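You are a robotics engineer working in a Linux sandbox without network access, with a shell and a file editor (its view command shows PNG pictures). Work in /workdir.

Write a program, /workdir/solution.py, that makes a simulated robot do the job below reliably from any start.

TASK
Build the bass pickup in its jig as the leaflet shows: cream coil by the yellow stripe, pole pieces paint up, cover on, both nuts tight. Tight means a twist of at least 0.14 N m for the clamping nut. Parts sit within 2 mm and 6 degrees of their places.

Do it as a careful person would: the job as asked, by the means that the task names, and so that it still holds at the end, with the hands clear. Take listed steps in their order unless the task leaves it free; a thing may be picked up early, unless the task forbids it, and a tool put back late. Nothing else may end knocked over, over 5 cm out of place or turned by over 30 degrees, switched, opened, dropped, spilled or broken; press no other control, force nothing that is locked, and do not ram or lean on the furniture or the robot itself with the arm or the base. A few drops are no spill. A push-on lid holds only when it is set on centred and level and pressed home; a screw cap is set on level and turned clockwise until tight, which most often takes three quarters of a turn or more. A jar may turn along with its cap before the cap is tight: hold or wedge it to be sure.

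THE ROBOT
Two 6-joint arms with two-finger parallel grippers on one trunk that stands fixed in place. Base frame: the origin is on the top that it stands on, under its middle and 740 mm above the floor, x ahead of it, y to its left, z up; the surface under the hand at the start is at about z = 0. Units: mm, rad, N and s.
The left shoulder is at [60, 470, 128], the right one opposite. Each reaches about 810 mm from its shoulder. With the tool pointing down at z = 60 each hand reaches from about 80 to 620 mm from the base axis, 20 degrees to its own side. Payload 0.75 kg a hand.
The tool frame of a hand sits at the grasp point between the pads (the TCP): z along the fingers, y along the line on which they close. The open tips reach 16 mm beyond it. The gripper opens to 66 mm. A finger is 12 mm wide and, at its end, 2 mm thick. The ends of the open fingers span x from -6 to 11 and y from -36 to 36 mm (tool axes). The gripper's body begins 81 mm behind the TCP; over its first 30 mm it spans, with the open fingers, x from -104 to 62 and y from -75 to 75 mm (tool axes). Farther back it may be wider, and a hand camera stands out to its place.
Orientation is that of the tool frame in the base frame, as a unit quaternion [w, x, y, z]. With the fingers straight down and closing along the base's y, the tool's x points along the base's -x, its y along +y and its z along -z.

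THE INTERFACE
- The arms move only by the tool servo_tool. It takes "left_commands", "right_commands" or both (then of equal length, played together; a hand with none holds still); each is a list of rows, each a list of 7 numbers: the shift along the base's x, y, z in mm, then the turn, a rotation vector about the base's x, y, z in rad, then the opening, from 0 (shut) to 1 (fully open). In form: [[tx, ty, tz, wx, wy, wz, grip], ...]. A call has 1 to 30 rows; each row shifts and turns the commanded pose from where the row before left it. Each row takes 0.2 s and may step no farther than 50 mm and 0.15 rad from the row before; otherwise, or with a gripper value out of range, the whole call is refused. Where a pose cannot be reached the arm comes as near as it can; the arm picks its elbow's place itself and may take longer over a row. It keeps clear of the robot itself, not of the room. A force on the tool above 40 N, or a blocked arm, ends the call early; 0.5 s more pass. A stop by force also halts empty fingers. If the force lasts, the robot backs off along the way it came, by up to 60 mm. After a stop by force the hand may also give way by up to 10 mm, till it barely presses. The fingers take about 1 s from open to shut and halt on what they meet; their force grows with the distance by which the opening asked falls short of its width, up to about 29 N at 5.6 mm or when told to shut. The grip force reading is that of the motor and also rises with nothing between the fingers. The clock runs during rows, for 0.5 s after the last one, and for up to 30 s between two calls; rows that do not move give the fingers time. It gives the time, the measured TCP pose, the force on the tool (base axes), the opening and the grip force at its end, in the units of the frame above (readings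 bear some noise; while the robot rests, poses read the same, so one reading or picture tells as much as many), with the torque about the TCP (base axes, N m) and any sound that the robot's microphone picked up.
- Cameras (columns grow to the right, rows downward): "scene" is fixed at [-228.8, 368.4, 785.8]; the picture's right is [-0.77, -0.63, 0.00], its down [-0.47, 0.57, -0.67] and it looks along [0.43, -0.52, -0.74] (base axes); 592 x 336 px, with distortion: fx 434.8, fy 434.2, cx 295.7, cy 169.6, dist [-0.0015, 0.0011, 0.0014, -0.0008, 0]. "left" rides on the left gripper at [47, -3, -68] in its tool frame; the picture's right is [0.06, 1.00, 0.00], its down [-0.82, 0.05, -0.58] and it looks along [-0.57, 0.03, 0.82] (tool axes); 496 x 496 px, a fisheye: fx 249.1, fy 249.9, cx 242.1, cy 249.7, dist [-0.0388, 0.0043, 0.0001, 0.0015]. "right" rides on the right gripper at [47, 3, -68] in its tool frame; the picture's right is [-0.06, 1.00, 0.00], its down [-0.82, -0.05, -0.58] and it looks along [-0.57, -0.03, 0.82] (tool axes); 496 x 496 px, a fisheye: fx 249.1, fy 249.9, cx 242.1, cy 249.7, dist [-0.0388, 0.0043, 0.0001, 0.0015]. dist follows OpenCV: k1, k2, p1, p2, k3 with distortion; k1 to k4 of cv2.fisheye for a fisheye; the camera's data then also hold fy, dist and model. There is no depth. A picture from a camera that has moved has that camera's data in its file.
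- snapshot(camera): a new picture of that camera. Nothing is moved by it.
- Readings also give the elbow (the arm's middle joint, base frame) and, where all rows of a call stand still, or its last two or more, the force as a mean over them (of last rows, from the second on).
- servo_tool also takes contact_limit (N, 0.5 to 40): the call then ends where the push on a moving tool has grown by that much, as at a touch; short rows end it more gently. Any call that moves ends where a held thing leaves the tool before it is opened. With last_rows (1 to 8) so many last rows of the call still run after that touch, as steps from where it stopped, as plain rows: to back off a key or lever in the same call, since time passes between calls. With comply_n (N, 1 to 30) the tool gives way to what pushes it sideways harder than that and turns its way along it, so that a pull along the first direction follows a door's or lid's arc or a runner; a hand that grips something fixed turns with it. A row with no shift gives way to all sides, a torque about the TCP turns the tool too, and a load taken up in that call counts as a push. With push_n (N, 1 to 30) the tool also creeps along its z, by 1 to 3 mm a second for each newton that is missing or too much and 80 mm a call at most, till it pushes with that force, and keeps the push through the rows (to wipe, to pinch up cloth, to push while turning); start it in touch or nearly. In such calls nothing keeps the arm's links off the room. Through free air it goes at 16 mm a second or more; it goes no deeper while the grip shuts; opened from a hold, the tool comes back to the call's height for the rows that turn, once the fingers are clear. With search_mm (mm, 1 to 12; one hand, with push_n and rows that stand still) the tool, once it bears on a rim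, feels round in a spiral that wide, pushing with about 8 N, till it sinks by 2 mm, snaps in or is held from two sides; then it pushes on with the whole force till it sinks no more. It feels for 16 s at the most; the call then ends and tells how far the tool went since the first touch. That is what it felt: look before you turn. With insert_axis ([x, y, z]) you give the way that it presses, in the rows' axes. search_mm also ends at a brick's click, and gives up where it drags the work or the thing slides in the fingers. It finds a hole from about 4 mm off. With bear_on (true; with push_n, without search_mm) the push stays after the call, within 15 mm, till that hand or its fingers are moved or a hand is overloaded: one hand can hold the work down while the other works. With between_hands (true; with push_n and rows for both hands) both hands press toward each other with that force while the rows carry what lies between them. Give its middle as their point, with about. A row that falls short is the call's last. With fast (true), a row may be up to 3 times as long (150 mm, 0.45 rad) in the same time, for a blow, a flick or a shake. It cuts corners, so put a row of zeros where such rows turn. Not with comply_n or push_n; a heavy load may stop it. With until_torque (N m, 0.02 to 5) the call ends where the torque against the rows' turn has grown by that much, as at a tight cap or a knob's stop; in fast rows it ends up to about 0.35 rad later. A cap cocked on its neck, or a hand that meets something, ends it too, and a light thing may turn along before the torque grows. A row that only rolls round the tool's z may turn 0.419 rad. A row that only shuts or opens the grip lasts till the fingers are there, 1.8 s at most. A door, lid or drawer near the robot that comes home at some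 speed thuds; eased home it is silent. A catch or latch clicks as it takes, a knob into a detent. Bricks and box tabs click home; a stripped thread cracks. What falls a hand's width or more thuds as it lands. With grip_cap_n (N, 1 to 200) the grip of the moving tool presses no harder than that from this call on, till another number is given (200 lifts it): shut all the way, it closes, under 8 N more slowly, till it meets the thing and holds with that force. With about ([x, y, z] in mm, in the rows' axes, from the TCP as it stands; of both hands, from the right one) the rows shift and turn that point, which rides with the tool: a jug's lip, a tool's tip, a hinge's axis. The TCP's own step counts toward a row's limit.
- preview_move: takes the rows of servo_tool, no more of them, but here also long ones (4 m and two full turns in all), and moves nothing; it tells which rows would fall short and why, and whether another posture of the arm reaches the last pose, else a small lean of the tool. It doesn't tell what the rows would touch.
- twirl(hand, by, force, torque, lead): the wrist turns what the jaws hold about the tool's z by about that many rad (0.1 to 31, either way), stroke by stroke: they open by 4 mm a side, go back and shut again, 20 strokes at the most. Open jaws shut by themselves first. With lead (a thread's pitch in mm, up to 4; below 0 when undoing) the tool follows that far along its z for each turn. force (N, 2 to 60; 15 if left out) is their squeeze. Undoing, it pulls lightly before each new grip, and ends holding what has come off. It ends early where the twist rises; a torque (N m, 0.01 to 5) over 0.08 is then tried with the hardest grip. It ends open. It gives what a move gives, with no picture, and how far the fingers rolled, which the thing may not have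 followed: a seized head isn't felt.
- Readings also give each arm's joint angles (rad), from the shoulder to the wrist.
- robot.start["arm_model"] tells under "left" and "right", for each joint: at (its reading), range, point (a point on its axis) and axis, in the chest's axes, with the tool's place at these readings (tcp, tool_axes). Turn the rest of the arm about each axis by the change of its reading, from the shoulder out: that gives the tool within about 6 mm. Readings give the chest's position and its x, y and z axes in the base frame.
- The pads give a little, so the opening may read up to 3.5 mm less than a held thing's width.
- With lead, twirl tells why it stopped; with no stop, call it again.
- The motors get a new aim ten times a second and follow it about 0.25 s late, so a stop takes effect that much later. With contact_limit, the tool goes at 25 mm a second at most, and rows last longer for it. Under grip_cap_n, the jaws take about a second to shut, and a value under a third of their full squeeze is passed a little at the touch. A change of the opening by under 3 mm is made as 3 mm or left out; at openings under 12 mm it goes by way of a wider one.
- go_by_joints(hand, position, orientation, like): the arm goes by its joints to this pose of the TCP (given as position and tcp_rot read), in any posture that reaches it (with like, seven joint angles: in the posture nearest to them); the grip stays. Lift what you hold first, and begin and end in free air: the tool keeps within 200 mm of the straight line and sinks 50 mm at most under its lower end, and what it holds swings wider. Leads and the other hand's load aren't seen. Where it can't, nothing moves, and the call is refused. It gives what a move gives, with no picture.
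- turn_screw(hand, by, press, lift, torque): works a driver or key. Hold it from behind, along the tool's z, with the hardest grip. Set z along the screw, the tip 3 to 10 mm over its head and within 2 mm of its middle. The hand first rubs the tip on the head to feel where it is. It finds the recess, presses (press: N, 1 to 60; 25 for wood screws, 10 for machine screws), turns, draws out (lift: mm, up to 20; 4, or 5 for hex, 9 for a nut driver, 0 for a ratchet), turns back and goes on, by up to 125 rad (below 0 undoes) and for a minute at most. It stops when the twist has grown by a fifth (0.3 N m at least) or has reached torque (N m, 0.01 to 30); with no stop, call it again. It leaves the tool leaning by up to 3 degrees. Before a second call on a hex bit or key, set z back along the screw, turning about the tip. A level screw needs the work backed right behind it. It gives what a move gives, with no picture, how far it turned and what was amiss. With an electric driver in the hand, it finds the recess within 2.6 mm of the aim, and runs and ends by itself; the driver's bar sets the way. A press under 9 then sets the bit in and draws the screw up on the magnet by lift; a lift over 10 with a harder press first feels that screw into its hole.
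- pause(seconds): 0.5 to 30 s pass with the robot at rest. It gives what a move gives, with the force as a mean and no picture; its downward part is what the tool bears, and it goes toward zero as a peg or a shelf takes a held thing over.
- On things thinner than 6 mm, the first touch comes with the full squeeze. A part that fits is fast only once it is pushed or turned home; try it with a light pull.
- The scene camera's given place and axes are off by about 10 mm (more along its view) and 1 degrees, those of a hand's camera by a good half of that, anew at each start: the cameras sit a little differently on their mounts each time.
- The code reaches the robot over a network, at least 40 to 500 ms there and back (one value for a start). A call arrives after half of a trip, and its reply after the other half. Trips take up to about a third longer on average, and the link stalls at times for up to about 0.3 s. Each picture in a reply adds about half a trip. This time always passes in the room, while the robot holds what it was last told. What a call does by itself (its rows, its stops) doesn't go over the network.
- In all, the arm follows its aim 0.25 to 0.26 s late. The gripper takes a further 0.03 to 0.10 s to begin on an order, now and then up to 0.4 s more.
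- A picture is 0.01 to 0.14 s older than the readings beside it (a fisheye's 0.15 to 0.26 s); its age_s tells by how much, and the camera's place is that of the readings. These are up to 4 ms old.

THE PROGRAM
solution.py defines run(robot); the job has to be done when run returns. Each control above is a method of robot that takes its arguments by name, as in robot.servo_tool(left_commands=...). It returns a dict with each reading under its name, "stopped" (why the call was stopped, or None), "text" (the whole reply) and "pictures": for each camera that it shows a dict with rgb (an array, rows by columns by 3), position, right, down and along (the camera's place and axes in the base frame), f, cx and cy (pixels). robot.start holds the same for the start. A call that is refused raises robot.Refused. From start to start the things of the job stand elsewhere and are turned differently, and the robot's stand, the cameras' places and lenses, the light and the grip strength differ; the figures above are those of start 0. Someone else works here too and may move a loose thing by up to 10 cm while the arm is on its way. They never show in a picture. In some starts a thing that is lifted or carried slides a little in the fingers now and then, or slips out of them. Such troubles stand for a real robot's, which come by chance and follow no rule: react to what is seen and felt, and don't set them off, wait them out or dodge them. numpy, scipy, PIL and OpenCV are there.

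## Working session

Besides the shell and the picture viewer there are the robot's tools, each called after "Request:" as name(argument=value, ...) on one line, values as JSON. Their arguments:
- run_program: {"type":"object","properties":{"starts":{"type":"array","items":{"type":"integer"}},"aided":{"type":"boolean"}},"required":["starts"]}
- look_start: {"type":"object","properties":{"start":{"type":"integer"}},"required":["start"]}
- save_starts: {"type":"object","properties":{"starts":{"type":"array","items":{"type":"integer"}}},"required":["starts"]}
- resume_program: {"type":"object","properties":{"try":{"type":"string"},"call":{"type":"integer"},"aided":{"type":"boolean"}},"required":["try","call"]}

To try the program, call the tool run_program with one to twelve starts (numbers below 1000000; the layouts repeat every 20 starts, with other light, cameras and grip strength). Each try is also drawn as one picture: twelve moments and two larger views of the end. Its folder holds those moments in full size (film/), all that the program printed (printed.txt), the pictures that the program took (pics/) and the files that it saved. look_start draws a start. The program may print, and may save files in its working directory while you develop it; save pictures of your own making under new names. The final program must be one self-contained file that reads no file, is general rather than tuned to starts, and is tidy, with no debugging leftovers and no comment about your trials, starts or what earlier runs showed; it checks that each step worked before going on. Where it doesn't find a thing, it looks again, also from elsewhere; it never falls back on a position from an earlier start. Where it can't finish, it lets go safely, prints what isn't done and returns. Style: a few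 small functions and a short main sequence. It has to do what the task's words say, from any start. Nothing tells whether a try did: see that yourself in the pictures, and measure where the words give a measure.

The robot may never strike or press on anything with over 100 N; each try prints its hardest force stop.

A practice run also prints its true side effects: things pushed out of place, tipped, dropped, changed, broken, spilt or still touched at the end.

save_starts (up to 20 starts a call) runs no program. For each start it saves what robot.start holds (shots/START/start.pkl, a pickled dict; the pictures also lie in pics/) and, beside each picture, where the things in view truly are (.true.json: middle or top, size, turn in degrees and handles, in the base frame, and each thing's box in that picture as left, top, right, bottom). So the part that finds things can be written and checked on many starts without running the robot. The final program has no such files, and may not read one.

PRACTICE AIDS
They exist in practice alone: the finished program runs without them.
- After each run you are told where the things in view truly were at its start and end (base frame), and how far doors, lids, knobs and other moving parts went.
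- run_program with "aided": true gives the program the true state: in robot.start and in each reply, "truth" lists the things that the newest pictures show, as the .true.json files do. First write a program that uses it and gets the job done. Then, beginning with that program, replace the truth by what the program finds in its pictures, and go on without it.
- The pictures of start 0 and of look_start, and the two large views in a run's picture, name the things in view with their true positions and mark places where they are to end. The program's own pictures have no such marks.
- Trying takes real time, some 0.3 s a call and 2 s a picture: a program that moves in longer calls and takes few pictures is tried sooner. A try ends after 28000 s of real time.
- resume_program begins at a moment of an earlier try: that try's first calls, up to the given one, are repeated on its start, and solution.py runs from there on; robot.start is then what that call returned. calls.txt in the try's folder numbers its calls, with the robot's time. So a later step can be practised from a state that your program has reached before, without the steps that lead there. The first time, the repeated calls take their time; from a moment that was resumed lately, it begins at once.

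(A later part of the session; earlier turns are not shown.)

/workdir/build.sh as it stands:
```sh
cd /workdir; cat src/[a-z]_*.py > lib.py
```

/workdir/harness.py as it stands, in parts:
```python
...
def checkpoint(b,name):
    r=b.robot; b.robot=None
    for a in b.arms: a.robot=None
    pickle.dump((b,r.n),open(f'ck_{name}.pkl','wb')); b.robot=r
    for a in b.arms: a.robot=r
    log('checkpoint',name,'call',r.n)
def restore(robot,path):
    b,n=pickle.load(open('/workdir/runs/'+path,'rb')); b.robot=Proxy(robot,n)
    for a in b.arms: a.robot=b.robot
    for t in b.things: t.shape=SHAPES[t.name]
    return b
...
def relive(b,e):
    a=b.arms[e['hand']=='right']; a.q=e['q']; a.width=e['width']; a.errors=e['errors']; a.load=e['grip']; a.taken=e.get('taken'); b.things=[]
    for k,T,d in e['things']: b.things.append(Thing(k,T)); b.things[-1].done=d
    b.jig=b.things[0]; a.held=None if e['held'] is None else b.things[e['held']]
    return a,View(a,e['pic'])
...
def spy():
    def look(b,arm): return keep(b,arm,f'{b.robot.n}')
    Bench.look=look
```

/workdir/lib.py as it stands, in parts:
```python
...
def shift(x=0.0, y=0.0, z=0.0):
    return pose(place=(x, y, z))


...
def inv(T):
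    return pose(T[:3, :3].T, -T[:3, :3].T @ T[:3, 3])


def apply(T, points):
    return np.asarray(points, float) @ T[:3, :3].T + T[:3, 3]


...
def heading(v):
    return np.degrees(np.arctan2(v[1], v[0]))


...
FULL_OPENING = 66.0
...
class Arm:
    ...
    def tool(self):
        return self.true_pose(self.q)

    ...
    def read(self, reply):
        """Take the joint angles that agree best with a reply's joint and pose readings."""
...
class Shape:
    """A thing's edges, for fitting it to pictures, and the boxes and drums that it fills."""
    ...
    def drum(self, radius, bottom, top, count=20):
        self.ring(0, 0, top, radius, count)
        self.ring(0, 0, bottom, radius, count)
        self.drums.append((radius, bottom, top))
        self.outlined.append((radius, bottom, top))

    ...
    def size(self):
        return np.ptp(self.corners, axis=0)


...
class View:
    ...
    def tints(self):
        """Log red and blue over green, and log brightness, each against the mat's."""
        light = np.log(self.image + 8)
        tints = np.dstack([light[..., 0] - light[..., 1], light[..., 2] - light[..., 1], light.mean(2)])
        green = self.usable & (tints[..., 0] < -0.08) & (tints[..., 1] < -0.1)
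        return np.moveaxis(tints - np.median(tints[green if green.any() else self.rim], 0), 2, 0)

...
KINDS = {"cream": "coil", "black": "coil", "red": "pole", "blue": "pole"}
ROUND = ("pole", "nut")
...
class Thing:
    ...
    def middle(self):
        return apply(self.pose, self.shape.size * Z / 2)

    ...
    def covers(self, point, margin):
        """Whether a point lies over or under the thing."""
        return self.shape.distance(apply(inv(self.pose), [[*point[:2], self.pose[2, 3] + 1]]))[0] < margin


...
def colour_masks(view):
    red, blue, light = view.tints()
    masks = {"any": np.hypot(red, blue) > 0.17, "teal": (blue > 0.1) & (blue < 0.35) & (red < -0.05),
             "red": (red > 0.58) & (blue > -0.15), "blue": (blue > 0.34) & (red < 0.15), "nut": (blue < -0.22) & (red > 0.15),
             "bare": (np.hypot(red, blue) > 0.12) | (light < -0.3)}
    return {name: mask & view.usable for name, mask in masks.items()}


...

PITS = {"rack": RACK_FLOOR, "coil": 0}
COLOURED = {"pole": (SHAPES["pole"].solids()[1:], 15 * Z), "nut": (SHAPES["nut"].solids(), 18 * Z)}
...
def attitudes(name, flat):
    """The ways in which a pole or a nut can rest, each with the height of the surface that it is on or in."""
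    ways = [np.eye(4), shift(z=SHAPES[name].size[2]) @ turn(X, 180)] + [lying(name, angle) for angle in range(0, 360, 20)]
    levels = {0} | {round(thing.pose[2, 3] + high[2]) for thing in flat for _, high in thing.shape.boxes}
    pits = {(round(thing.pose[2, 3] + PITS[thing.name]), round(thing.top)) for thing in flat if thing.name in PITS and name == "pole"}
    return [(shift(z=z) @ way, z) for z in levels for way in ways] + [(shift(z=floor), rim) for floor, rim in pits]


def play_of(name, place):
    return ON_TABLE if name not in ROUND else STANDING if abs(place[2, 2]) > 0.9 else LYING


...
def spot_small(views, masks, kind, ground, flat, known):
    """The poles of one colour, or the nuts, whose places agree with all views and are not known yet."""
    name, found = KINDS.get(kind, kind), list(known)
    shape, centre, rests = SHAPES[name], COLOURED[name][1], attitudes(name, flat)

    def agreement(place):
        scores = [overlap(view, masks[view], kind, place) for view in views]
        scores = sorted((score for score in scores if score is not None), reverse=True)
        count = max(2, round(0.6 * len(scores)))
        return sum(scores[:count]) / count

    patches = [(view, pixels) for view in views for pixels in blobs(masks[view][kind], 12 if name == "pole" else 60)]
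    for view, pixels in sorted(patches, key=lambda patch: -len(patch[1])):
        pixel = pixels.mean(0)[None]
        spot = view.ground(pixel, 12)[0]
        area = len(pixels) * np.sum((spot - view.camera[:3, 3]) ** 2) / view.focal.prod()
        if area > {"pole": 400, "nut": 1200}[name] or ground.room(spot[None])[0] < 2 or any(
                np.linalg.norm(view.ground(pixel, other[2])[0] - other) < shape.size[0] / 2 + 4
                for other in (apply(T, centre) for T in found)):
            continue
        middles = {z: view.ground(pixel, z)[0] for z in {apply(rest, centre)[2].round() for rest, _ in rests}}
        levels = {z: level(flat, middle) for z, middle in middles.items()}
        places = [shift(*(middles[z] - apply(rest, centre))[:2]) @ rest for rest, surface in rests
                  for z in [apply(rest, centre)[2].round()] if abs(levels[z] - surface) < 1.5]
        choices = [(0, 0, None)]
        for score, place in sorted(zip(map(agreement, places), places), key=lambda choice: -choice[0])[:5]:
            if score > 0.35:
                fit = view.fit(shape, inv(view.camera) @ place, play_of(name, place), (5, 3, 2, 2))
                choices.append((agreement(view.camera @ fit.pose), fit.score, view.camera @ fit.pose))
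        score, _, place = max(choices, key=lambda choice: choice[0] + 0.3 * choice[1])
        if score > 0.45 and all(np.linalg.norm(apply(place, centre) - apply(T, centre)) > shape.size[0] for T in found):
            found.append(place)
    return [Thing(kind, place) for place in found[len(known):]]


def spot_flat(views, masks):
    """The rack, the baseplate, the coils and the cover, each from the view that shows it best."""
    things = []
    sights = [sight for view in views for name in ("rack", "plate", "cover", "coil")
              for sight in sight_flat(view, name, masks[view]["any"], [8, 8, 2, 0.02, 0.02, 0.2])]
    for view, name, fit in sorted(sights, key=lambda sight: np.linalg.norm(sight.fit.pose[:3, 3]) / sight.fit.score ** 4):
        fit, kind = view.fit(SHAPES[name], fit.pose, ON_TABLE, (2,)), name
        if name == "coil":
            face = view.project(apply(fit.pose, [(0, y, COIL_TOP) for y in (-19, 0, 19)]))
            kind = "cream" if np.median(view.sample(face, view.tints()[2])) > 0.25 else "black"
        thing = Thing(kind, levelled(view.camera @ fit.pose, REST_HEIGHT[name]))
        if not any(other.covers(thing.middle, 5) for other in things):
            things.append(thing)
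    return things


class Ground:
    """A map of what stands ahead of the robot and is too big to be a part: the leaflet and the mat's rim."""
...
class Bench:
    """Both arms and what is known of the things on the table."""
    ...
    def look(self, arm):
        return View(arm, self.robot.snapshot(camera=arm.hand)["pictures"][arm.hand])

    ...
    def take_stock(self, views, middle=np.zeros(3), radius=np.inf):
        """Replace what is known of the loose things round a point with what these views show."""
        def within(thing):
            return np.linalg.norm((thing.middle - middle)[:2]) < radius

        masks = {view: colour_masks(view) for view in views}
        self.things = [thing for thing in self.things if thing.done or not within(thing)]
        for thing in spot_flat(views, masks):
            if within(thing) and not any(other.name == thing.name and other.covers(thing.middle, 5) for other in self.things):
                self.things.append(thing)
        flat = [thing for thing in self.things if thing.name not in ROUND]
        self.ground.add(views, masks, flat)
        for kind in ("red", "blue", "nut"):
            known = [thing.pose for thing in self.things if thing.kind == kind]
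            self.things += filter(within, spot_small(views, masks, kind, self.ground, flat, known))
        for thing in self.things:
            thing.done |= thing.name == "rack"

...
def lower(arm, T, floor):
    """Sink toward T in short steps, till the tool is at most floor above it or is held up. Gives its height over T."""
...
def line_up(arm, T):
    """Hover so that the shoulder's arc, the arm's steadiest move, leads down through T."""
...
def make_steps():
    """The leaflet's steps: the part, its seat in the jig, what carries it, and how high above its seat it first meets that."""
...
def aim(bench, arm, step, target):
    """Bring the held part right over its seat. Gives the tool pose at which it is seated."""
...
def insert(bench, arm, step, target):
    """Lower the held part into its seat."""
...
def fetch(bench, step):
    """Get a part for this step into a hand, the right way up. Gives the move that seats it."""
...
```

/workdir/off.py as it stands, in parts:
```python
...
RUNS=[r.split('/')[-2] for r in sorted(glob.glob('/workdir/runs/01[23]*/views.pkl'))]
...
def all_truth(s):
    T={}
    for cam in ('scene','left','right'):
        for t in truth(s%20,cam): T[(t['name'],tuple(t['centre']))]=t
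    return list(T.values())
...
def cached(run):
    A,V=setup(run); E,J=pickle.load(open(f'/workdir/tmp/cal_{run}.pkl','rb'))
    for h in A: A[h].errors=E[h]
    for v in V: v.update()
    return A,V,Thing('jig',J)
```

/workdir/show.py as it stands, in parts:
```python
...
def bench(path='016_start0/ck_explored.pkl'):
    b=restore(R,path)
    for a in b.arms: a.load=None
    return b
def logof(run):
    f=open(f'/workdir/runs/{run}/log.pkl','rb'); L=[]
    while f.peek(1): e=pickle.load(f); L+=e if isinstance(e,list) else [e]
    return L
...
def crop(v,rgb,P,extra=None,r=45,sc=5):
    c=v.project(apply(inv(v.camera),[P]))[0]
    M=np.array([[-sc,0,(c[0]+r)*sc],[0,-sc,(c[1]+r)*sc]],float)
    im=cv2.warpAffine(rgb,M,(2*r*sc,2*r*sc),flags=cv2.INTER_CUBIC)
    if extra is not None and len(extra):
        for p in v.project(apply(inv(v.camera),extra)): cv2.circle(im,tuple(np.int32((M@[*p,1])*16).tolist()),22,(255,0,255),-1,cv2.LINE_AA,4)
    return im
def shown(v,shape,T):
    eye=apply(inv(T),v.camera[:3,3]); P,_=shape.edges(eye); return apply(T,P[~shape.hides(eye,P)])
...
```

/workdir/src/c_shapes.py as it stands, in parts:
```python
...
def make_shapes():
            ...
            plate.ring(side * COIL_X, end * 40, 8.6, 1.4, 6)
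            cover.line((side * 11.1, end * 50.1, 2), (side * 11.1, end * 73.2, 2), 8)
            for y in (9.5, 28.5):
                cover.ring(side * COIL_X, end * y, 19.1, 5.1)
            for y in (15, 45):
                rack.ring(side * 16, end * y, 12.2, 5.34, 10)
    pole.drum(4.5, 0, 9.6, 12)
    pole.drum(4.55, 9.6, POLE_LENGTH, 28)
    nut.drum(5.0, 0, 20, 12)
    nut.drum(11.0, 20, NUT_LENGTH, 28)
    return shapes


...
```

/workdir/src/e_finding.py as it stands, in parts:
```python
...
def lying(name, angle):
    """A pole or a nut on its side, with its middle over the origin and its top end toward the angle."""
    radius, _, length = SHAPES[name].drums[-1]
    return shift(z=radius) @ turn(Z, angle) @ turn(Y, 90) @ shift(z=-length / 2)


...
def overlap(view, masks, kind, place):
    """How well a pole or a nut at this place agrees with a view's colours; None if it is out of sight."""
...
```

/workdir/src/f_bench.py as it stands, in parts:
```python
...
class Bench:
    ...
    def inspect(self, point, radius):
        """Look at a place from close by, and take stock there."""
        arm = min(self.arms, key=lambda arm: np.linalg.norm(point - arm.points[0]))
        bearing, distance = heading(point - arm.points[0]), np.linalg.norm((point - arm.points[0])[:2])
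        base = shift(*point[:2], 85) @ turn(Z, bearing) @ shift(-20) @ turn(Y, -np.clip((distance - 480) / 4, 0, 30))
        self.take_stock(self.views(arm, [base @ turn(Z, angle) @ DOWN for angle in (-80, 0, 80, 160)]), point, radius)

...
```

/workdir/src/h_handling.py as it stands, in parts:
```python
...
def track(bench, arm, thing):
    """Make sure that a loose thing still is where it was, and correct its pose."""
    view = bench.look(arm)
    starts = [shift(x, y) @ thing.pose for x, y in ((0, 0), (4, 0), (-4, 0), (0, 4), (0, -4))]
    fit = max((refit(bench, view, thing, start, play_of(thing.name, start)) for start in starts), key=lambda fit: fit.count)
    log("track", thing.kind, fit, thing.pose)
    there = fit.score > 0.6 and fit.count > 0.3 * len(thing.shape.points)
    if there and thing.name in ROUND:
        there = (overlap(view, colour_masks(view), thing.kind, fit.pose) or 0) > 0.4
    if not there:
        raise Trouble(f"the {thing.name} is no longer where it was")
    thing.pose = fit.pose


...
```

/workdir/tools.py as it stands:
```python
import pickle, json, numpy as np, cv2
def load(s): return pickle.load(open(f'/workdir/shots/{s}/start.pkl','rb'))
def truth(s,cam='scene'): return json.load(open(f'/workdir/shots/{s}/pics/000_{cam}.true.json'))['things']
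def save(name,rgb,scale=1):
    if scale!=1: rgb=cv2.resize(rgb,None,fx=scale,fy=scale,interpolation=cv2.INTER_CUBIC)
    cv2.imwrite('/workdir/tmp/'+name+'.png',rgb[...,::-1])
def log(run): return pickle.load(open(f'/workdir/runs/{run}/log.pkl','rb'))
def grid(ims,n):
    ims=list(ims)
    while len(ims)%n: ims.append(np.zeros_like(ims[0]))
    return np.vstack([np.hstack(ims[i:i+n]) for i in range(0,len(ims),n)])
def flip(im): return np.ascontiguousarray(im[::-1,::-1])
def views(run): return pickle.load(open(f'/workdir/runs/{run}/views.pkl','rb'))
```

```bash
cd /workdir && export OMP_NUM_THREADS=1 && sed -i 's/            found.append(place)$/            found.append(place); SCORES.append((kind, place, score, _, choices))/' lib.py && echo "SCORES=[]" >> lib.py && cat > t.py <<'EOF'
from show import *
from off import cached,all_truth,RUNS
def cases():
    for run in RUNS:
        A,V,J=cached(run); b=Bench.__new__(Bench); b.arms=list(A.values()); b.ground=Ground(); J.done=True; b.jig=J; b.things=[J]; yield run,b,V
    for run in ('033_start1','033_start2','031_start0'):
        b=bench(run+'/ck_explored.pkl'); L=logof(run); V=[]; E=[a.errors.copy() for a in b.arms]; J=b.jig
        for e in L[:24]:
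            e['errors']=E[e['hand']=='right']; e['things']=[('jig',J.pose,True)]; V.append(relive(b,e)[1])
        yield run,b,V
if __name__=='__main__':
  for run,b,V in cases():
    SCORES.clear(); b.take_stock(V); T=all_truth(int(run.split('start')[1])); good=[]
    for k,P,s,e,ch in SCORES:
        x=Thing(k,P); t=min([t for t in T if x.name in t['name']],key=lambda t:np.linalg.norm(x.middle-t['centre'])); d=np.linalg.norm(x.middle-t['centre'])
        if abs(x.middle[2]-t['centre'][2])>2 or d>12: print('  ',k,x.middle.round(),f'up {P[2,2]:.0f} d {d:.0f} s {s:.2f} e {e:.2f}',[o.kind for o in b.things if o.name not in ROUND and o.covers(x.middle,3)],[(round(float(c[0]),2),round(float(c[1]),2),round(c[2][2,3])) for c in ch[1:3]])
        else: good.append((s,e))
    print(run,np.min(good,0),np.mean(good,0))
EOF
python t.py
```

```text
   red [ 30. -77.  10.] up 1 d 43 s 0.75 e 0.95 [] [(0.75, 0.95, 0), (0.34, 0.62, 5)]
   blue [  20. -146.   10.] up 1 d 32 s 0.72 e 0.97 [] [(0.72, 0.97, 0)]
   blue [  12. -205.   10.] up 1 d 73 s 0.66 e 0.99 [] [(0.66, 0.99, 0), (0.5, 0.83, 5)]
   nut [115.  -1.  27.] up -0 d 237 s 0.49 e 0.38 ['jig'] [(0.49, 0.38, 27), (0.49, 0.29, 27)]
   nut [137. 163.  27.] up -0 d 318 s 0.46 e 0.42 ['plate'] [(0.46, 0.42, 27), (0.46, 0.33, 27)]
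012_start22 [0.79 0.72] [0.85 0.86]
   red [ -60. -235.   10.] up 1 d 212 s 0.61 e 0.98 [] [(0.61, 0.98, 0), (0.39, 0.88, 5)]
   blue [ -12. -359.   10.] up 1 d 146 s 0.67 e 0.94 [] [(0.67, 0.94, 0), (0.41, 0.79, 20)]
   blue [  69. -269.   22.] up -1 d 83 s 0.46 e 0.66 ['rack'] [(0.46, 0.66, 32), (0.46, 0.63, 4)]
   blue [ -15. -371.   10.] up 1 d 151 s 0.58 e 0.67 [] [(0.58, 0.67, 0), (0.4, 0.6, 20)]
   nut [ 67. -51.  27.] up -0 d 201 s 0.49 e 0.32 ['jig'] [(0.49, 0.29, 27), (0.49, 0.32, 27)]
   nut [ 62. 140.  27.] up 0 d 375 s 0.48 e 0.28 ['plate'] [(0.45, 0.19, 46), (0.48, 0.28, 27)]
012_start23 [0.52 0.57] [0.78 0.79]
   red [ 226. -298.   22.] up -1 d 9 s 0.64 e 0.86 ['rack'] [(0.64, 0.85, 4), (0.62, 0.84, 12)]
   nut [221. -48.  27.] up 0 d 243 s 0.49 e 0.37 ['jig'] [(0.49, 0.33, 27), (0.48, 0.31, 27)]
013_start26 [0.61 0.47] [0.81 0.82]
   red [ 280. -254.   17.] up 0 d 9 s 0.66 e 0.53 ['rack'] [(0.56, 0.78, 12), (0.61, 0.43, 4)]
   red [ 311. -233.   16.] up -0 d 15 s 0.47 e 0.87 ['rack'] [(0.48, 0.61, 4), (0.33, 0.64, 12)]
   nut [273.  -7.  27.] up 0 d 171 s 0.49 e 0.32 ['jig'] [(0.49, 0.32, 27), (0.47, 0.31, 27)]
   nut [264. 182.  27.] up -0 d 335 s 0.50 e 0.37 ['plate'] [(0.48, 0.23, 46), (0.5, 0.37, 27)]
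013_start27 [0.61 0.59] [0.75 0.8 ]
   nut [114.  -1.  27.] up -0 d 208 s 0.49 e 0.36 ['jig'] [(0.5, 0.28, 27), (0.49, 0.36, 27)]
013_start29 [0.67 0.63] [0.75 0.82]
   red [   3. -239.   10.] up 1 d 46 s 0.55 e 0.98 [] [(0.55, 0.98, 0)]
   nut [126. -53.  27.] up 0 d 218 s 0.47 e 0.36 ['jig'] [(0.47, 0.36, 27), (0.48, 0.28, 27)]
   nut [157. 117.  31.] up -1 d 357 s 0.50 e 0.39 ['plate'] [(0.5, 0.39, 46), (0.48, 0.22, 27)]
013_start30 [0.62 0.6 ] [0.76 0.85]
   nut [170.  45.  27.] up 0 d 191 s 0.49 e 0.29 ['jig'] [(0.48, 0.2, 27), (0.48, 0.23, 27)]
   nut [200. 212.  27.] up 0 d 316 s 0.47 e 0.48 ['plate'] [(0.49, 0.33, 27), (0.47, 0.48, 27)]
   nut [165. 220.  27.] up -0 d 337 s 0.50 e 0.33 ['plate'] [(0.49, 0.24, 27), (0.5, 0.33, 27)]
013_start34 [0.66 0.52] [0.82 0.83]
   red [  95. -158.   10.] up 1 d 55 s 0.76 e 0.98 [] [(0.76, 0.98, 0)]
   red [ 104. -198.   10.] up 1 d 47 s 0.76 e 1.00 [] [(0.76, 1.0, 0)]
   nut [214.   9.  27.] up 0 d 196 s 0.50 e 0.34 ['jig'] [(0.5, 0.31, 27), (0.5, 0.34, 27)]
   nut [212. -20.  27.] up 0 d 173 s 0.47 e 0.52 ['jig'] [(0.43, 0.36, 27), (0.46, 0.51, 27)]
   nut [209. 172.  27.] up 0 d 349 s 0.53 e 0.30 ['plate'] [(0.52, 0.17, 46), (0.53, 0.3, 27)]
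   nut [241. 160.  15.] up 1 d 329 s 0.46 e 0.59 ['plate'] [(0.46, 0.59, 0)]
013_start36 [0.78 0.57] [0.82 0.78]
   blue [  30. -126.   10.] up 1 d 31 s 0.81 e 0.87 [] [(0.81, 0.87, 0), (0.61, 0.59, 20)]
   nut [71.  7. 27.] up -0 d 247 s 0.46 e 0.30 ['jig'] [(0.46, 0.28, 27), (0.46, 0.29, 27)]
   nut [101. 170.  27.] up -0 d 349 s 0.50 e 0.48 ['plate'] [(0.48, 0.2, 27), (0.5, 0.29, 27)]
   nut [ 74. -26.  27.] up 0 d 228 s 0.46 e 0.44 ['jig'] [(0.43, 0.27, 27), (0.46, 0.44, 27)]
013_start38 [0.59 0.59] [0.76 0.81]
   red [ 258. -331.   22.] up 1 d 9 s 0.62 e 0.71 ['rack'] [(0.62, 0.71, 12), (0.56, 0.74, 4)]
   nut [228. -65.  27.] up -0 d 154 s 0.48 e 0.36 ['jig'] [(0.47, 0.16, 27), (0.47, 0.25, 27)]
   nut [227. -36.  27.] up 0 d 158 s 0.49 e 0.43 ['jig'] [(0.49, 0.43, 27), (0.47, 0.3, 27)]
033_start1 [0.58 0.39] [0.76 0.8 ]
   red [ 29. -76.  10.] up 1 d 44 s 0.75 e 0.96 [] [(0.75, 0.96, 0)]
   blue [  19. -145.   10.] up 1 d 33 s 0.68 e 0.92 [] [(0.68, 0.92, 0)]
   blue [  12. -205.   10.] up 1 d 72 s 0.64 e 0.90 [] [(0.64, 0.9, 0)]
   nut [114.   6.  27.] up -0 d 241 s 0.49 e 0.34 ['jig'] [(0.49, 0.28, 27), (0.49, 0.34, 27)]
   nut [139. 162.  27.] up 0 d 316 s 0.45 e 0.49 ['plate'] [(0.45, 0.49, 27), (0.45, 0.38, 27)]
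   nut [109. 185.  31.] up -1 d 352 s 0.51 e 0.29 ['plate'] [(0.48, 0.25, 27), (0.51, 0.29, 46)]
033_start2 [0.69 0.69] [0.82 0.86]
   nut [222. -49.  27.] up -0 d 166 s 0.48 e 0.37 ['jig'] [(0.47, 0.26, 27), (0.46, 0.18, 27)]
031_start0 [0.52 0.56] [0.77 0.81]
```

```bash
cd /workdir && export OMP_NUM_THREADS=1 && python - <<'EOF'
s=open('src/e_finding.py').read()
a=s.index('        places = [shift(*(middles'); b=s.index('def spot_flat(')
s=s[:a]+'''        places = [(shift(*(middles[z] - apply(rest, centre))[:2]) @ rest, odd) for rest, surface, odd in rests
                  for z in [apply(rest, centre)[2].round()] if abs(levels[z] - surface) < 1.5]
        choices = []
        for score, place, odd in sorted(((agreement(T) - odd, T, odd) for T, odd in places), key=lambda choice: -choice[0])[:5]:
            if score > 0.33:
                fit = view.fit(shape, inv(view.camera) @ place, play_of(name, place), (5, 3, 2, 2))
                choices.append((agreement(view.camera @ fit.pose) + 0.3 * fit.score - odd, view.camera @ fit.pose))
        score, place = max(choices, key=lambda choice: choice[0], default=(0, None))
        if score > 0.63 and all(np.linalg.norm(apply(place, centre) - apply(T, centre)) > shape.size[0] for _, T in found):
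            found.append((score, place))
    return [Thing(kind, place) for _, place in sorted(found, key=lambda choice: -choice[0])[len(known):COUNTS[kind]]]


'''+s[b:]
s=s.replace("name, found = KINDS.get(kind, kind), list(known)","name, found = KINDS.get(kind, kind), [(np.inf, place) for place in known]")
s=s.replace("(apply(T, centre) for T in found)","(apply(T, centre) for _, T in found)")
s=s.replace("for rest, _ in rests}}","for rest, _, _ in rests}}")
s=s.replace('''each with the height of the surface that it is on or in."""''','''each with the height of the surface there and how odd it is."""''')
s=s.replace("    return [(shift(z=z) @ way, z) for z in levels for way in ways] + [(shift(z=floor), rim) for floor, rim in pits]",
"""    return ([(shift(z=z) @ way, z, 0.12 * (z > 0) + 0.05 * (way[2, 2] < -0.9)) for z in levels for way in ways]
            + [(shift(z=floor), rim, 0) for floor, rim in pits])""")
s=s.replace('PITS = {','COUNTS = {"red": 4, "blue": 4, "nut": 2}\nPITS = {')
open('src/e_finding.py','w').write(s)
s=open('src/f_bench.py').read()
s=s.replace('for kind in ("red", "blue", "nut"):','for kind in COUNTS:')
open('src/f_bench.py','w').write(s)
EOF
sh build.sh; sed -i 's/            found.append((score, place))$/            found.append((score, place)); SCORES.append((kind, place, score))/' lib.py && echo "SCORES=[]" >> lib.py; cp t.py cases.py; cat > t.py <<'EOF'
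from cases import *
for run,b,V in cases():
    SCORES.clear(); b.take_stock(V); T=all_truth(int(run.split('start')[1])); good=[]
    for k,P,s in SCORES:
        x=Thing(k,P); t=min([t for t in T if x.name in t['name']],key=lambda t:np.linalg.norm(x.middle-t['centre'])); d=np.linalg.norm(x.middle-t['centre'])
        if (abs(x.middle[2]-t['centre'][2])>2 and d<12) or (d>12 and (abs(x.middle[2]-10)>1 or k=='nut')): print('  ',k,x.middle.round(),f'up {P[2,2]:.0f} d {d:.0f} s {s:.2f}',[o.kind for o in b.things if o.name not in ROUND and o.covers(x.middle,3)])
        else: good.append(s)
    print(run,len(b.things),len(SCORES),np.sort(good)[:4])
EOF
python t.py; sh build.sh
cat > solution.py <<'EOF'
import sys; sys.path.insert(0,'/workdir')
from harness import *
spy()
def run(robot):
    b=restore(robot,'033_start1/ck_s11.pkl'); 
    for t in b.things: t.done|=t.name in('jig','rack','stand')
    step=make_steps()[12]
    plan=fetch(b,step); b.plan=plan; checkpoint(b,'nut'); arm=plan.arm
    T=aim(b,arm,step,plan.target); line_up(arm,shift(z=step.entry)@T); b.T=T; checkpoint(b,'over')
    print(lower(arm,T,step.entry-5)); b.look(arm); print([t for t in b.robot.truth if 'nut' in t['name']])
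    checkpoint(b,'on')
    r=b.robot.twirl(hand=arm.hand,by=6.28,force=15,torque=0.2,lead=0.8); print(r['text'][-900:]); arm.read(r); b.look(arm); print([t for t in b.robot.truth if 'nut' in t['name']])
EOF
grep "checkpoint s11" runs/033_start*/log.txt
```

```text
012_start22 16 10 [0.96 1.01 1.04 1.08]
   blue [  69. -268.   14.] up 1 d 83 s 0.69 ['rack']
012_start23 16 12 [0.74 0.78 0.9  0.95]
013_start26 16 10 [0.84 0.9  0.96 1.01]
013_start27 16 10 [0.74 0.81 0.83 0.84]
013_start29 16 10 [0.9  0.95 0.95 0.96]
013_start30 16 10 [0.84 0.92 0.95 0.99]
013_start34 16 10 [0.74 0.85 1.02 1.04]
   nut [241. 160.  15.] up 1 d 329 s 0.63 ['plate']
013_start36 16 11 [0.99 1.03 1.04 1.05]
013_start38 16 10 [0.78 0.88 0.9  1.04]
033_start1 16 10 [0.78 0.8  0.81 1.  ]
033_start2 16 10 [0.91 0.94 0.95 1.04]
031_start0 16 10 [0.77 0.86 1.03 1.03]
runs/033_start1/log.txt:[85] checkpoint s11 call 450
runs/033_start2/log.txt:[85] checkpoint s11 call 435
```

Request:
resume_program(try="033_start1", call=450, aided=true)

```text
start 1: the program crashed; ended at 708 s after 17 calls; force stops 0; side effects: none; picture: runs/034_start1/film.png
truly, at the start (base frame, mm): pickup baseplate middle [233.0, 185.0, 18.0], turned -90.0 degrees; pickup coil middle [315.0, 151.0, 6.0], turned 119.0 degrees; pole piece middle [125.0, -104.0, 10.0], turned -19.0 degrees; pole piece middle [76.0, -249.0, 10.0], turned 90.0 degrees; pole piece middle [109.0, -248.0, 10.0], turned 130.0 degrees; pole piece middle [254.0, -330.0, 14.0], turned -90.0 degrees; pickup coil middle [252.0, 338.0, 6.0], turned 152.0 degrees; pole piece middle [82.0, -173.0, 10.0], turned 87.0 degrees; pole piece middle [222.0, -330.0, 14.0], turned -90.0 degrees; pole piece middle [416.0, -167.0,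 10.0], turned -14.0 degrees; pole piece middle [172.0, -212.0, 10.0], turned 78.0 degrees; pickup cover middle [402.0, 151.0, 10.0], turned -81.0 degrees; clamping nut middle [381.0, -65.0, 11.0], turned 66.0 degrees; clamping nut middle [314.0, -234.0, 11.0], turned -64.0 degrees; leaflet middle [590.0, 4.0, 133.0], turned -97.0 degrees
truly, at the end (base frame, mm): pickup baseplate middle [263.0, -51.0, 32.0], turned 90.0 degrees; pickup coil middle [246.0, -51.0, 36.0], turned -90.0 degrees; pole piece middle [246.0, -60.0, 40.0], turned 25.0 degrees; pole piece middle [246.0, -22.0, 40.0], turned 119.0 degrees; pole piece middle [246.0, -79.0, 40.0], turned 114.0 degrees; pole piece middle [246.0, -42.0, 40.0], turned -15.0 degrees; pickup coil middle [279.0, -51.0, 36.0], turned -90.0 degrees; pole piece middle [279.0, -60.0, 40.0], turned 132.0 degrees; pole piece middle [279.0, -22.0, 40.0], turned -31.0 degrees; pole piece middle [279.0, -41.0, 40.0], turned -14.0 degrees; pole piece middle [279.0, -79.0, 40.0], turned 63.0 degrees; pickup cover middle [263.0, -51.0, 40.0], turned -90.0 degrees; clamping nut middle [381.0, -65.0, 11.0], turned 66.0 degrees; clamping nut middle [314.0, -234.0, 11.0], turned -64.0 degrees; leaflet middle [590.0, 4.0, 133.0], turned -97.0 degrees
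Traceback (most recent call last):
  File "solution.py", line 8, in run
    plan=fetch(b,step); b.plan=plan; checkpoint(b,'nut'); arm=plan.arm
  File "/workdir/lib.py", line 1265, in fetch
    take(bench, part, plan)
    ~~~~^^^^^^^^^^^^^^^^^^^
  File "/workdir/lib.py", line 1079, in take
    track(bench, arm, thing)
    ~~~~~^^^^^^^^^^^^^^^^^^^
  File "/workdir/lib.py", line 1068, in track
    raise Trouble(f"the {thing.name} is no longer where it was")
lib.Trouble: the nut is no longer where it was
```

```bash
cd /workdir && cat runs/034_start1/log.txt; export OMP_NUM_THREADS=1; cat > v.py <<'EOF'
"""python v.py RUN i,j [kind]: picture and crop with the nearest thing of that kind drawn"""
from show import *
run=sys.argv[1]; b=bench('033_start1/ck_s11.pkl' if len(sys.argv)<5 else sys.argv[4]); L=logof(run); ims=[]; kind=sys.argv[3]
for i in map(int,sys.argv[2].split(',')):
    a,v=relive(b,L[i]); rgb=L[i]['pic']['rgb']
    if a.held is not None: a.held.pose=a.tool@a.load
    n=min([t for t in b.things if kind in(t.kind,t.name)],key=lambda t:np.linalg.norm(t.middle-a.tool[:3,3]))
    im=flip(rgb); cv2.putText(im,str(i),(4,16),0,.55,(255,255,0),1,cv2.LINE_AA)
    ims.append(np.vstack([im,crop(v,rgb,n.middle,shown(v,n.shape,n.pose),r=62,sc=4)]))
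save('s',np.hstack(ims))
EOF
python v.py 034_start1 1,3,4 nut
```

```text
[0] [1] [2] [3] FETCH nut right 40.8 [ 318.62 -235.54   11.1 ] [-0.54  0.84  0.  ] to [ 315. -320.   11.] lean 0
[4] track nut 0.49 42 [-0.1  2.  -0.9  5.  -0.   0. ]
```

View /workdir/tmp/s.png

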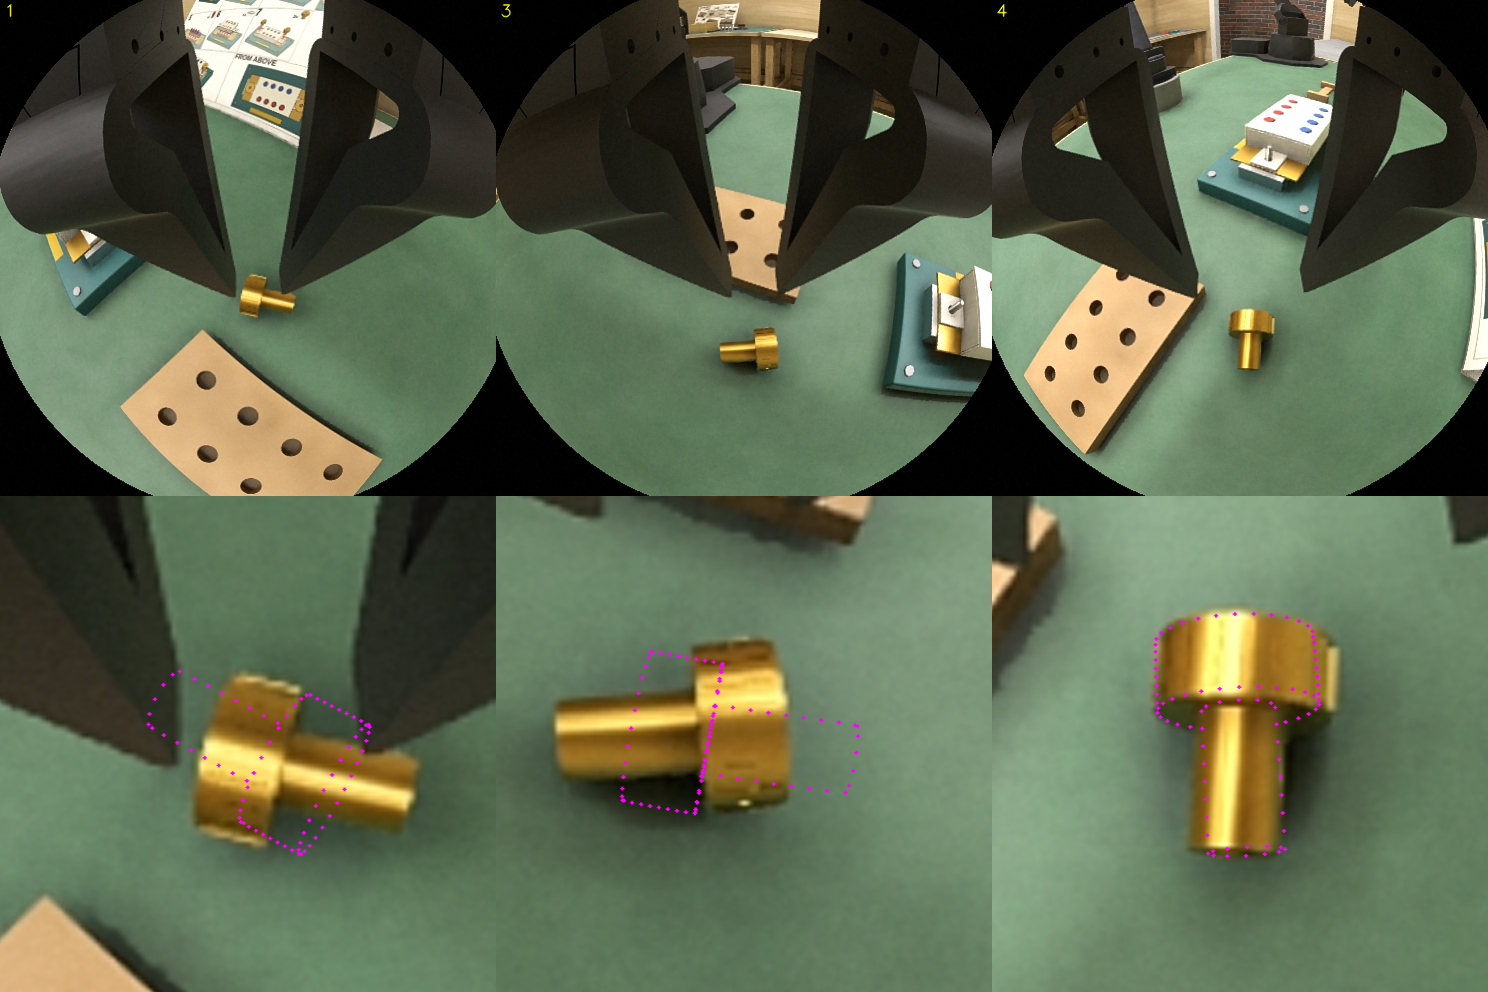

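```bash
cd /workdir && export OMP_NUM_THREADS=1; cat > t.py <<'EOF'
from show import *
b=bench('033_start1/ck_s11.pkl'); L=logof('034_start1'); L2=logof('033_start1'); L3=logof('033_start2'); ims=[[],[],[],[]]
a,v=relive(b,L[4]); P=min([t for t in b.things if t.kind=='nut'],key=lambda t:np.linalg.norm(t.middle-a.tool[:3,3])).pose
def nut(r1,r2,h=20,l=30):
    s=Shape(); s.drum(r1,0,h,12); s.drum(r2,h,l,28); return s
C=[]
for e in [L[0],L[1],L[3],L[4],L2[86],L3[86]]:
    a,v=relive(b,e); T=P if e is not L3[86] else [t for t in b.things if t.kind=='nut'][1].pose
    mid=apply(T,15*Z); r,bl,li=v.tints(); m=colour_masks(v)['nut']
    g=lambda x:np.repeat(np.uint8(np.clip(x,0,255))[...,None],3,2)
    for k,im in enumerate((e['pic']['rgb'],g(128+r*150),g(160+bl*100),g(m*255))): ims[k].append(crop(v,im,mid,r=50,sc=2.5 and 2))
    C.append((v,T,r,bl))
save('s',np.vstack([np.hstack(x) for x in ims]))
for mode in ('rgb','red'):
  for r1,r2 in ((5,11),(5.5,11),(5.5,11.5),(6,11.5),(5.5,12),(6,12)):
    out=[]
    for v,T,r,bl in C:
        im=v.image
        if mode=='red': v.image=np.repeat(np.clip(r,-.1,.35)[...,None]*200,3,2).astype(np.float32)
        f=max((v.fit(nut(r1,r2),inv(v.camera)@shift(x,y)@T,LYING) for x,y in ((0,0),(3,0),(-3,0),(0,3),(0,-3))),key=lambda f:f.count); v.image=im
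        out.append(f.score)
    print(mode,r1,r2,np.array(out))
EOF
python t.py
```

```text
rgb 5 11 [0.68 0.69 0.62 0.48 0.44 0.54]
rgb 5.5 11 [0.69 0.76 0.53 0.49 0.42 0.58]
rgb 5.5 11.5 [0.75 0.8  0.64 0.65 0.58 0.8 ]
rgb 6 11.5 [0.74 0.8  0.59 0.62 0.69 0.72]
rgb 5.5 12 [0.76 0.72 0.68 0.67 0.61 0.91]
rgb 6 12 [0.78 0.75 0.68 0.65 0.67 0.82]
red 5 11 [0.46 0.4  0.34 0.4  0.39 0.41]
red 5.5 11 [0.44 0.42 0.38 0.4  0.35 0.46]
red 5.5 11.5 [0.49 0.39 0.45 0.41 0.31 0.46]
red 6 11.5 [0.46 0.46 0.54 0.47 0.39 0.48]
red 5.5 12 [0.5  0.38 0.5  0.44 0.38 0.67]
red 6 12 [0.46 0.4  0.58 0.49 0.45 0.67]
```

View /workdir/tmp/s.png

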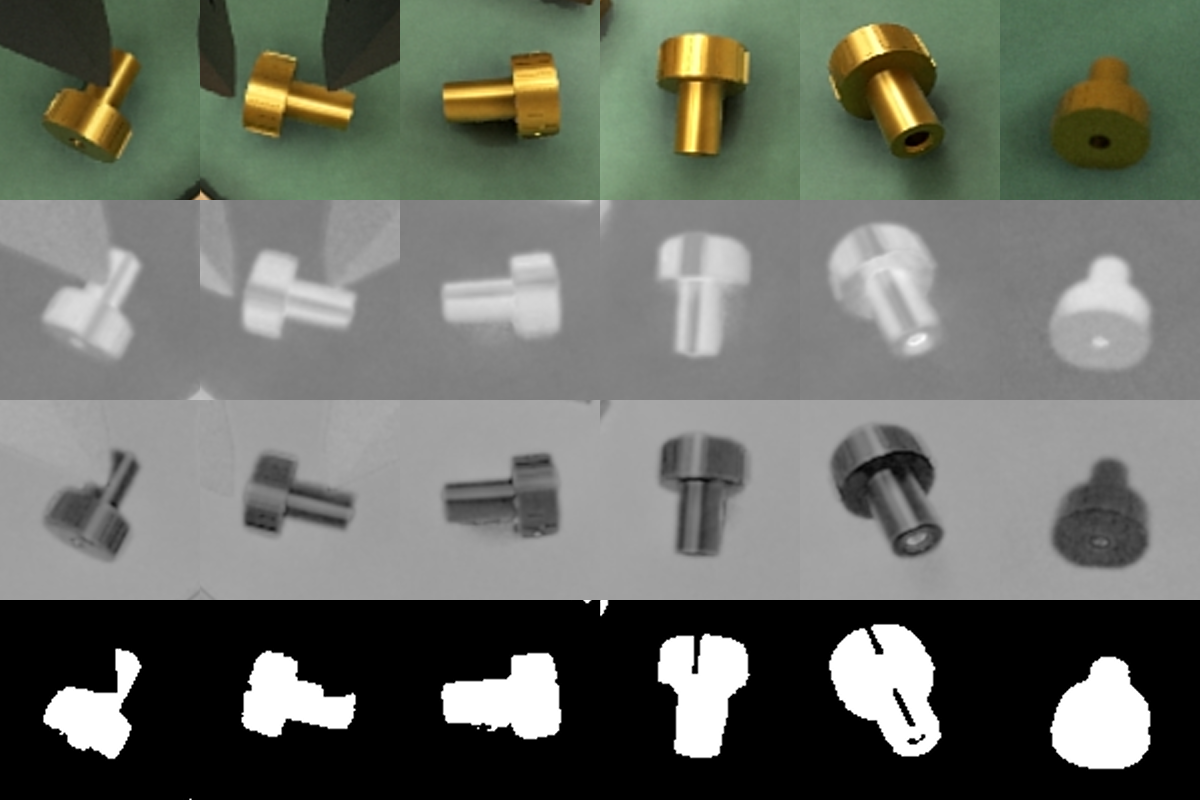

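```bash
cd /workdir && python - <<'EOF'
s=open('src/c_shapes.py').read()
s=s.replace("nut.drum(5.0, 0, 20, 12)","nut.drum(5.5, 0, 20, 12)").replace("nut.drum(11.0, 20,","nut.drum(11.8, 20,")
open('src/c_shapes.py','w').write(s)
s=open('src/e_finding.py').read()
s=s.replace("    return shift(z=radius) @","    return shift(z=min(radius, 11)) @")
open('src/e_finding.py','w').write(s)
s=open('src/h_handling.py').read()
a=s.index('    there = fit.score > 0.6'); b=s.index('    if not there:')
s=s[:a]+'''    there = fit.score > 0.6 and fit.count > 0.3 * len(thing.shape.points)
    if thing.name in ROUND:
        there = fit.score > 0.4 and (overlap(view, colour_masks(view), thing.kind, fit.pose) or 0) > 0.45
'''+s[b:]
open('src/h_handling.py','w').write(s)
s=open('src/f_bench.py').read()
s=s.replace('''        bearing, distance = heading(''','''        arm.opening = FULL_OPENING
        bearing, distance = heading(''').replace("shift(-20) @","shift(-10) @")
open('src/f_bench.py','w').write(s)
EOF
sh build.sh
```

```text
(no output)
```

Request:
resume_program(try="033_start1", call=450, aided=true)

```text
start 1: the program ran to its end; ended at 907 s after 100 calls; force stops 0; side effects: pu cover is still touched; picture: runs/035_start1/film.png
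truly, at the start (base frame, mm): pickup baseplate middle [233.0, 185.0, 18.0], turned -90.0 degrees; pickup coil middle [315.0, 151.0, 6.0], turned 119.0 degrees; pole piece middle [125.0, -104.0, 10.0], turned -19.0 degrees; pole piece middle [76.0, -249.0, 10.0], turned 90.0 degrees; pole piece middle [109.0, -248.0, 10.0], turned 130.0 degrees; pole piece middle [254.0, -330.0, 14.0], turned -90.0 degrees; pickup coil middle [252.0, 338.0, 6.0], turned 152.0 degrees; pole piece middle [82.0, -173.0, 10.0], turned 87.0 degrees; pole piece middle [222.0, -330.0, 14.0], turned -90.0 degrees; pole piece middle [416.0, -167.0, 10.0], turned -14.0 degrees; pole piece middle [172.0, -212.0, 10.0], turned 78.0 degrees; pickup cover middle [402.0, 151.0, 10.0], turned -81.0 degrees; clamping nut middle [381.0, -65.0, 11.0], turned 66.0 degrees; clamping nut middle [314.0, -234.0, 11.0], turned -64.0 degrees; leaflet middle [590.0, 4.0, 133.0], turned -97.0 degrees
truly, at the end (base frame, mm): pickup baseplate middle [263.0, -51.0, 32.0], turned 90.0 degrees; pickup coil middle [246.0, -51.0, 36.0], turned -90.0 degrees; pole piece middle [246.0, -60.0, 40.0], turned 25.0 degrees; pole piece middle [246.0, -22.0, 40.0], turned 119.0 degrees; pole piece middle [246.0, -79.0, 40.0], turned 114.0 degrees; pole piece middle [246.0, -42.0, 40.0], turned -15.0 degrees; pickup coil middle [279.0, -51.0, 36.0], turned -90.0 degrees; pole piece middle [279.0, -60.0, 40.0], turned 132.0 degrees; pole piece middle [279.0, -22.0, 40.0], turned -31.0 degrees; pole piece middle [279.0, -41.0, 40.0], turned -14.0 degrees; pole piece middle [279.0, -79.0, 40.0], turned 63.0 degrees; pickup cover middle [263.0, -50.0, 40.0], turned -90.0 degrees; clamping nut middle [381.0, -65.0, 11.0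], turned 66.0 degrees; clamping nut middle [263.0, -113.0, 52.0], turned -88.0 degrees; leaflet middle [590.0, 4.0, 133.0], turned -97.0 degrees
8.432515955142705
[{'name': 'clamping nut', 'centre': [381.0, -65.0, 11.0], 'size': [22.0, 22.0, 30.0], 'yaw': 66.0, 'tilt': 90, 'foot_top_z': [0.0, 22.0]}, {'name': 'clamping nut', 'centre': [263.0, -113.0, 53.0], 'size': [22.0, 22.0, 30.0], 'yaw': -124.0, 'tilt': 0, 'foot_top_z': [38.0, 68.0]}]
time: 906.9
left_position: [225.6, 416.0, 226.1]
left_tcp_rot: [0.005, 0.039, 0.998, 0.043]
left_ft_force: [0.7, -0.2, 0.5]
left_mean force: [0.15, -0.21, 0.08]
left_ft_torque: [0.02, 0.0, -0.02]
left_gripper_width: 64.3
left_finger_force: 0.1
left_joint angles: [0.408, -0.606, 0.0, 2.122, -0.082, 1.648, 0.325]
left_elbow: [-52.0, 518.0, 408.8]
right_position: [270.3, -115.4, 66.3]
right_tcp_rot: [0.011, 0.846, 0.534, -0.009]
right_ft_force: [0.0, 1.4, 1.9]
right_mean force: [0.37, 1.78, 2.35]
right_ft_torque: [-0.16, -0.04, 0.05]
right_gripper_width: 65.9
right_finger_force: 0.0
right_joint angles: [1.04, 0.305, 0.0, 1.714, -0.012, 1.147, 3.061]
right_elbow: [134.0, -343.0, 395.9]
chest position: [0.0, -0.0, 128.0]
chest axes: [[1.0, 0.0, 0.0], [0.0, 1.0, 0.0], [0.0, 0.0, 1.0]]
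fingers rolled: 5.777
strokes: 4
[{'name': 'clamping nut', 'centre': [381.0, -65.0, 11.0], 'size': [22.0, 22.0, 30.0], 'yaw': 66.0, 'tilt': 90, 'foot_top_z': [0.0, 22.0]}, {'name': 'clamping nut', 'centre': [263.0, -113.0, 52.0], 'size': [22.0, 22.0, 30.0], 'yaw': -88.0, 'tilt': 0, 'foot_top_z': [37.0, 67.0]}]
```

```bash
cd /workdir && cat runs/035_start1/log.txt; export OMP_NUM_THREADS=1; python show.py 035_start1 11,12,15,16,19,20; tail -5 runs/035_start1/calls.txt
```

```text
[0] [1] [2] [3] FETCH nut right 40.8 [ 319.11 -235.53   10.94] [-0.53  0.85 -0.  ] to [ 315. -320.   11.] lean 0
[4] track nut 0.65 55 [ 0.1  2.7 -0.9  6.9  0.   0. ]
[5] track nut 0.60 50 [-0.4 -0.4  0.2 -1.  -0.1 -0. ]
[6] load nut 0.51 26 [-2.1 -0.  -0.4  0.   0.1 -0. ]
  lower -0.2 [0.03 0.17 2.01]
  lower -1.5 [0.34 0.26 1.93]
[7] [8] [9] [10] FETCH nut right 20.4 [ 331.96 -320.09   11.21] [ 1.   -0.02  0.  ] to [ 410. -240.    0.] lean 45
[11] track nut 0.72 56 [-0.2  0.1  0.2 -0.9  0.1  0. ]
[12] track nut 0.71 54 [ 0.   0.3  0.2  0.4  0.2 -0. ]
[13] load nut 0.51 22 [-0.5 -0.   0.2 -0.   0.1  0. ]
  lower -1.5 [0.42 0.2  0.67]
FETCH nut right 0.1 [ 410.64 -239.76   15.  ] [0. 0. 1.] to [ 268.86 -115.53   32.  ] lean 0
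[14] track nut 1.00 55 [-1.1 -0.9  0.3  0.  -0.  -0. ]
[15] track nut 0.84 49 [-0.3  0.2  0.1  0.   0.  -0. ]
checkpoint nut call 536
[16] load nut 0.94 30 [ 1.8 -0.   0.1  0.   0.6  0. ]
jig  0.87 131 [-0.1  0.1 -0.1  0.1 -0.  -0. ]
[17] load nut 0.78 25 [ 1.9 -0.   0.1  0.   0.4  0. ]
jig  0.89 128 [-0.2  0.1 -0.8 -0.1  0.   0.1]
  lined up 1 [-0.03 -0.03] 3.31
checkpoint over call 545
  lower 10.8 [-0.01  0.31 10.16]
  lower 8.0 [-0.23 -0.23  8.43]
[18] checkpoint on call 548
[19] 546 842.8 s servo_tool
547 844.2 s servo_tool
548 844.2 s snapshot
549 906.9 s twirl
550 907.0 s snapshotTraceback (most recent call last):
  File "/workdir/show.py", line 17, in <module>
    im=flip(L[i]['pic']['rgb']); cv2.putText(im,f"{i} {L[i]['tag']}",(4,16),0,.55,(255,255,0),1,cv2.LINE_AA); ims.append(im)
            ~^^^
IndexError: list index out of range
```

View /workdir/tmp/s.png

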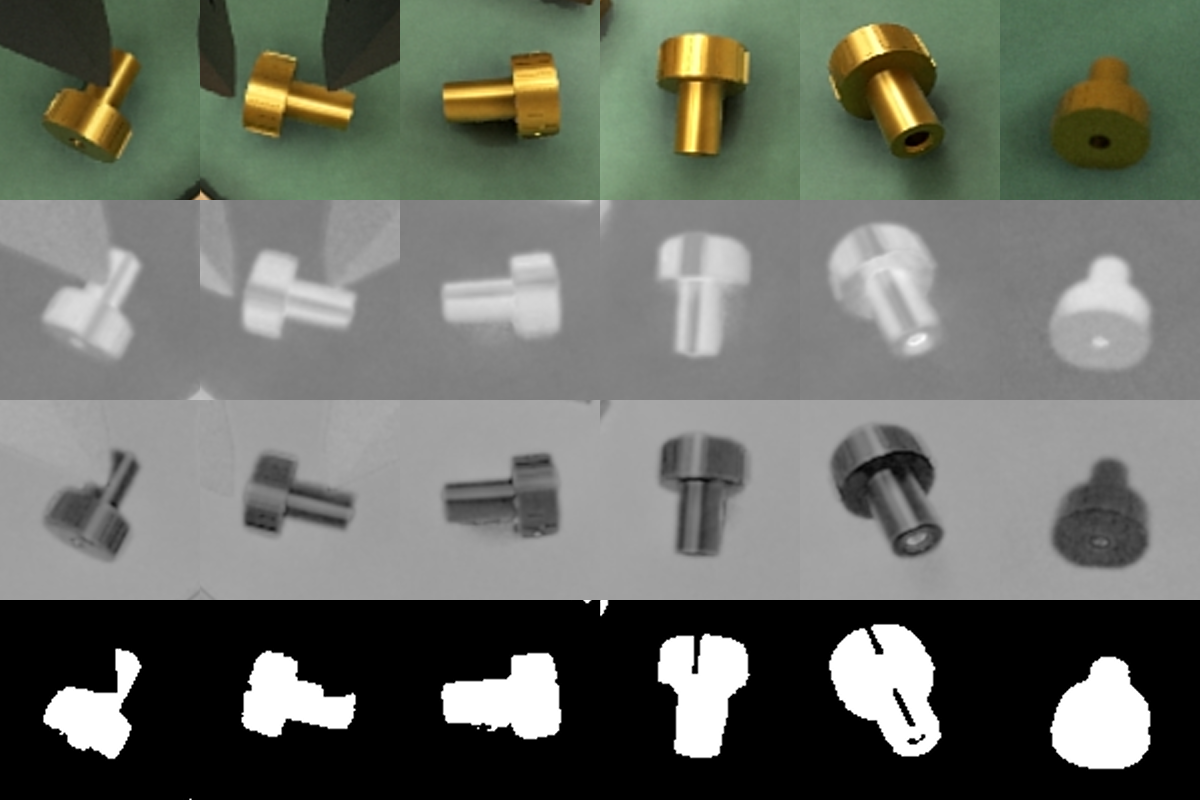

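```bash
cd /workdir && export OMP_NUM_THREADS=1; python show.py 035_start1 12,13,16,17,18,19
```

```text
(no output)
```

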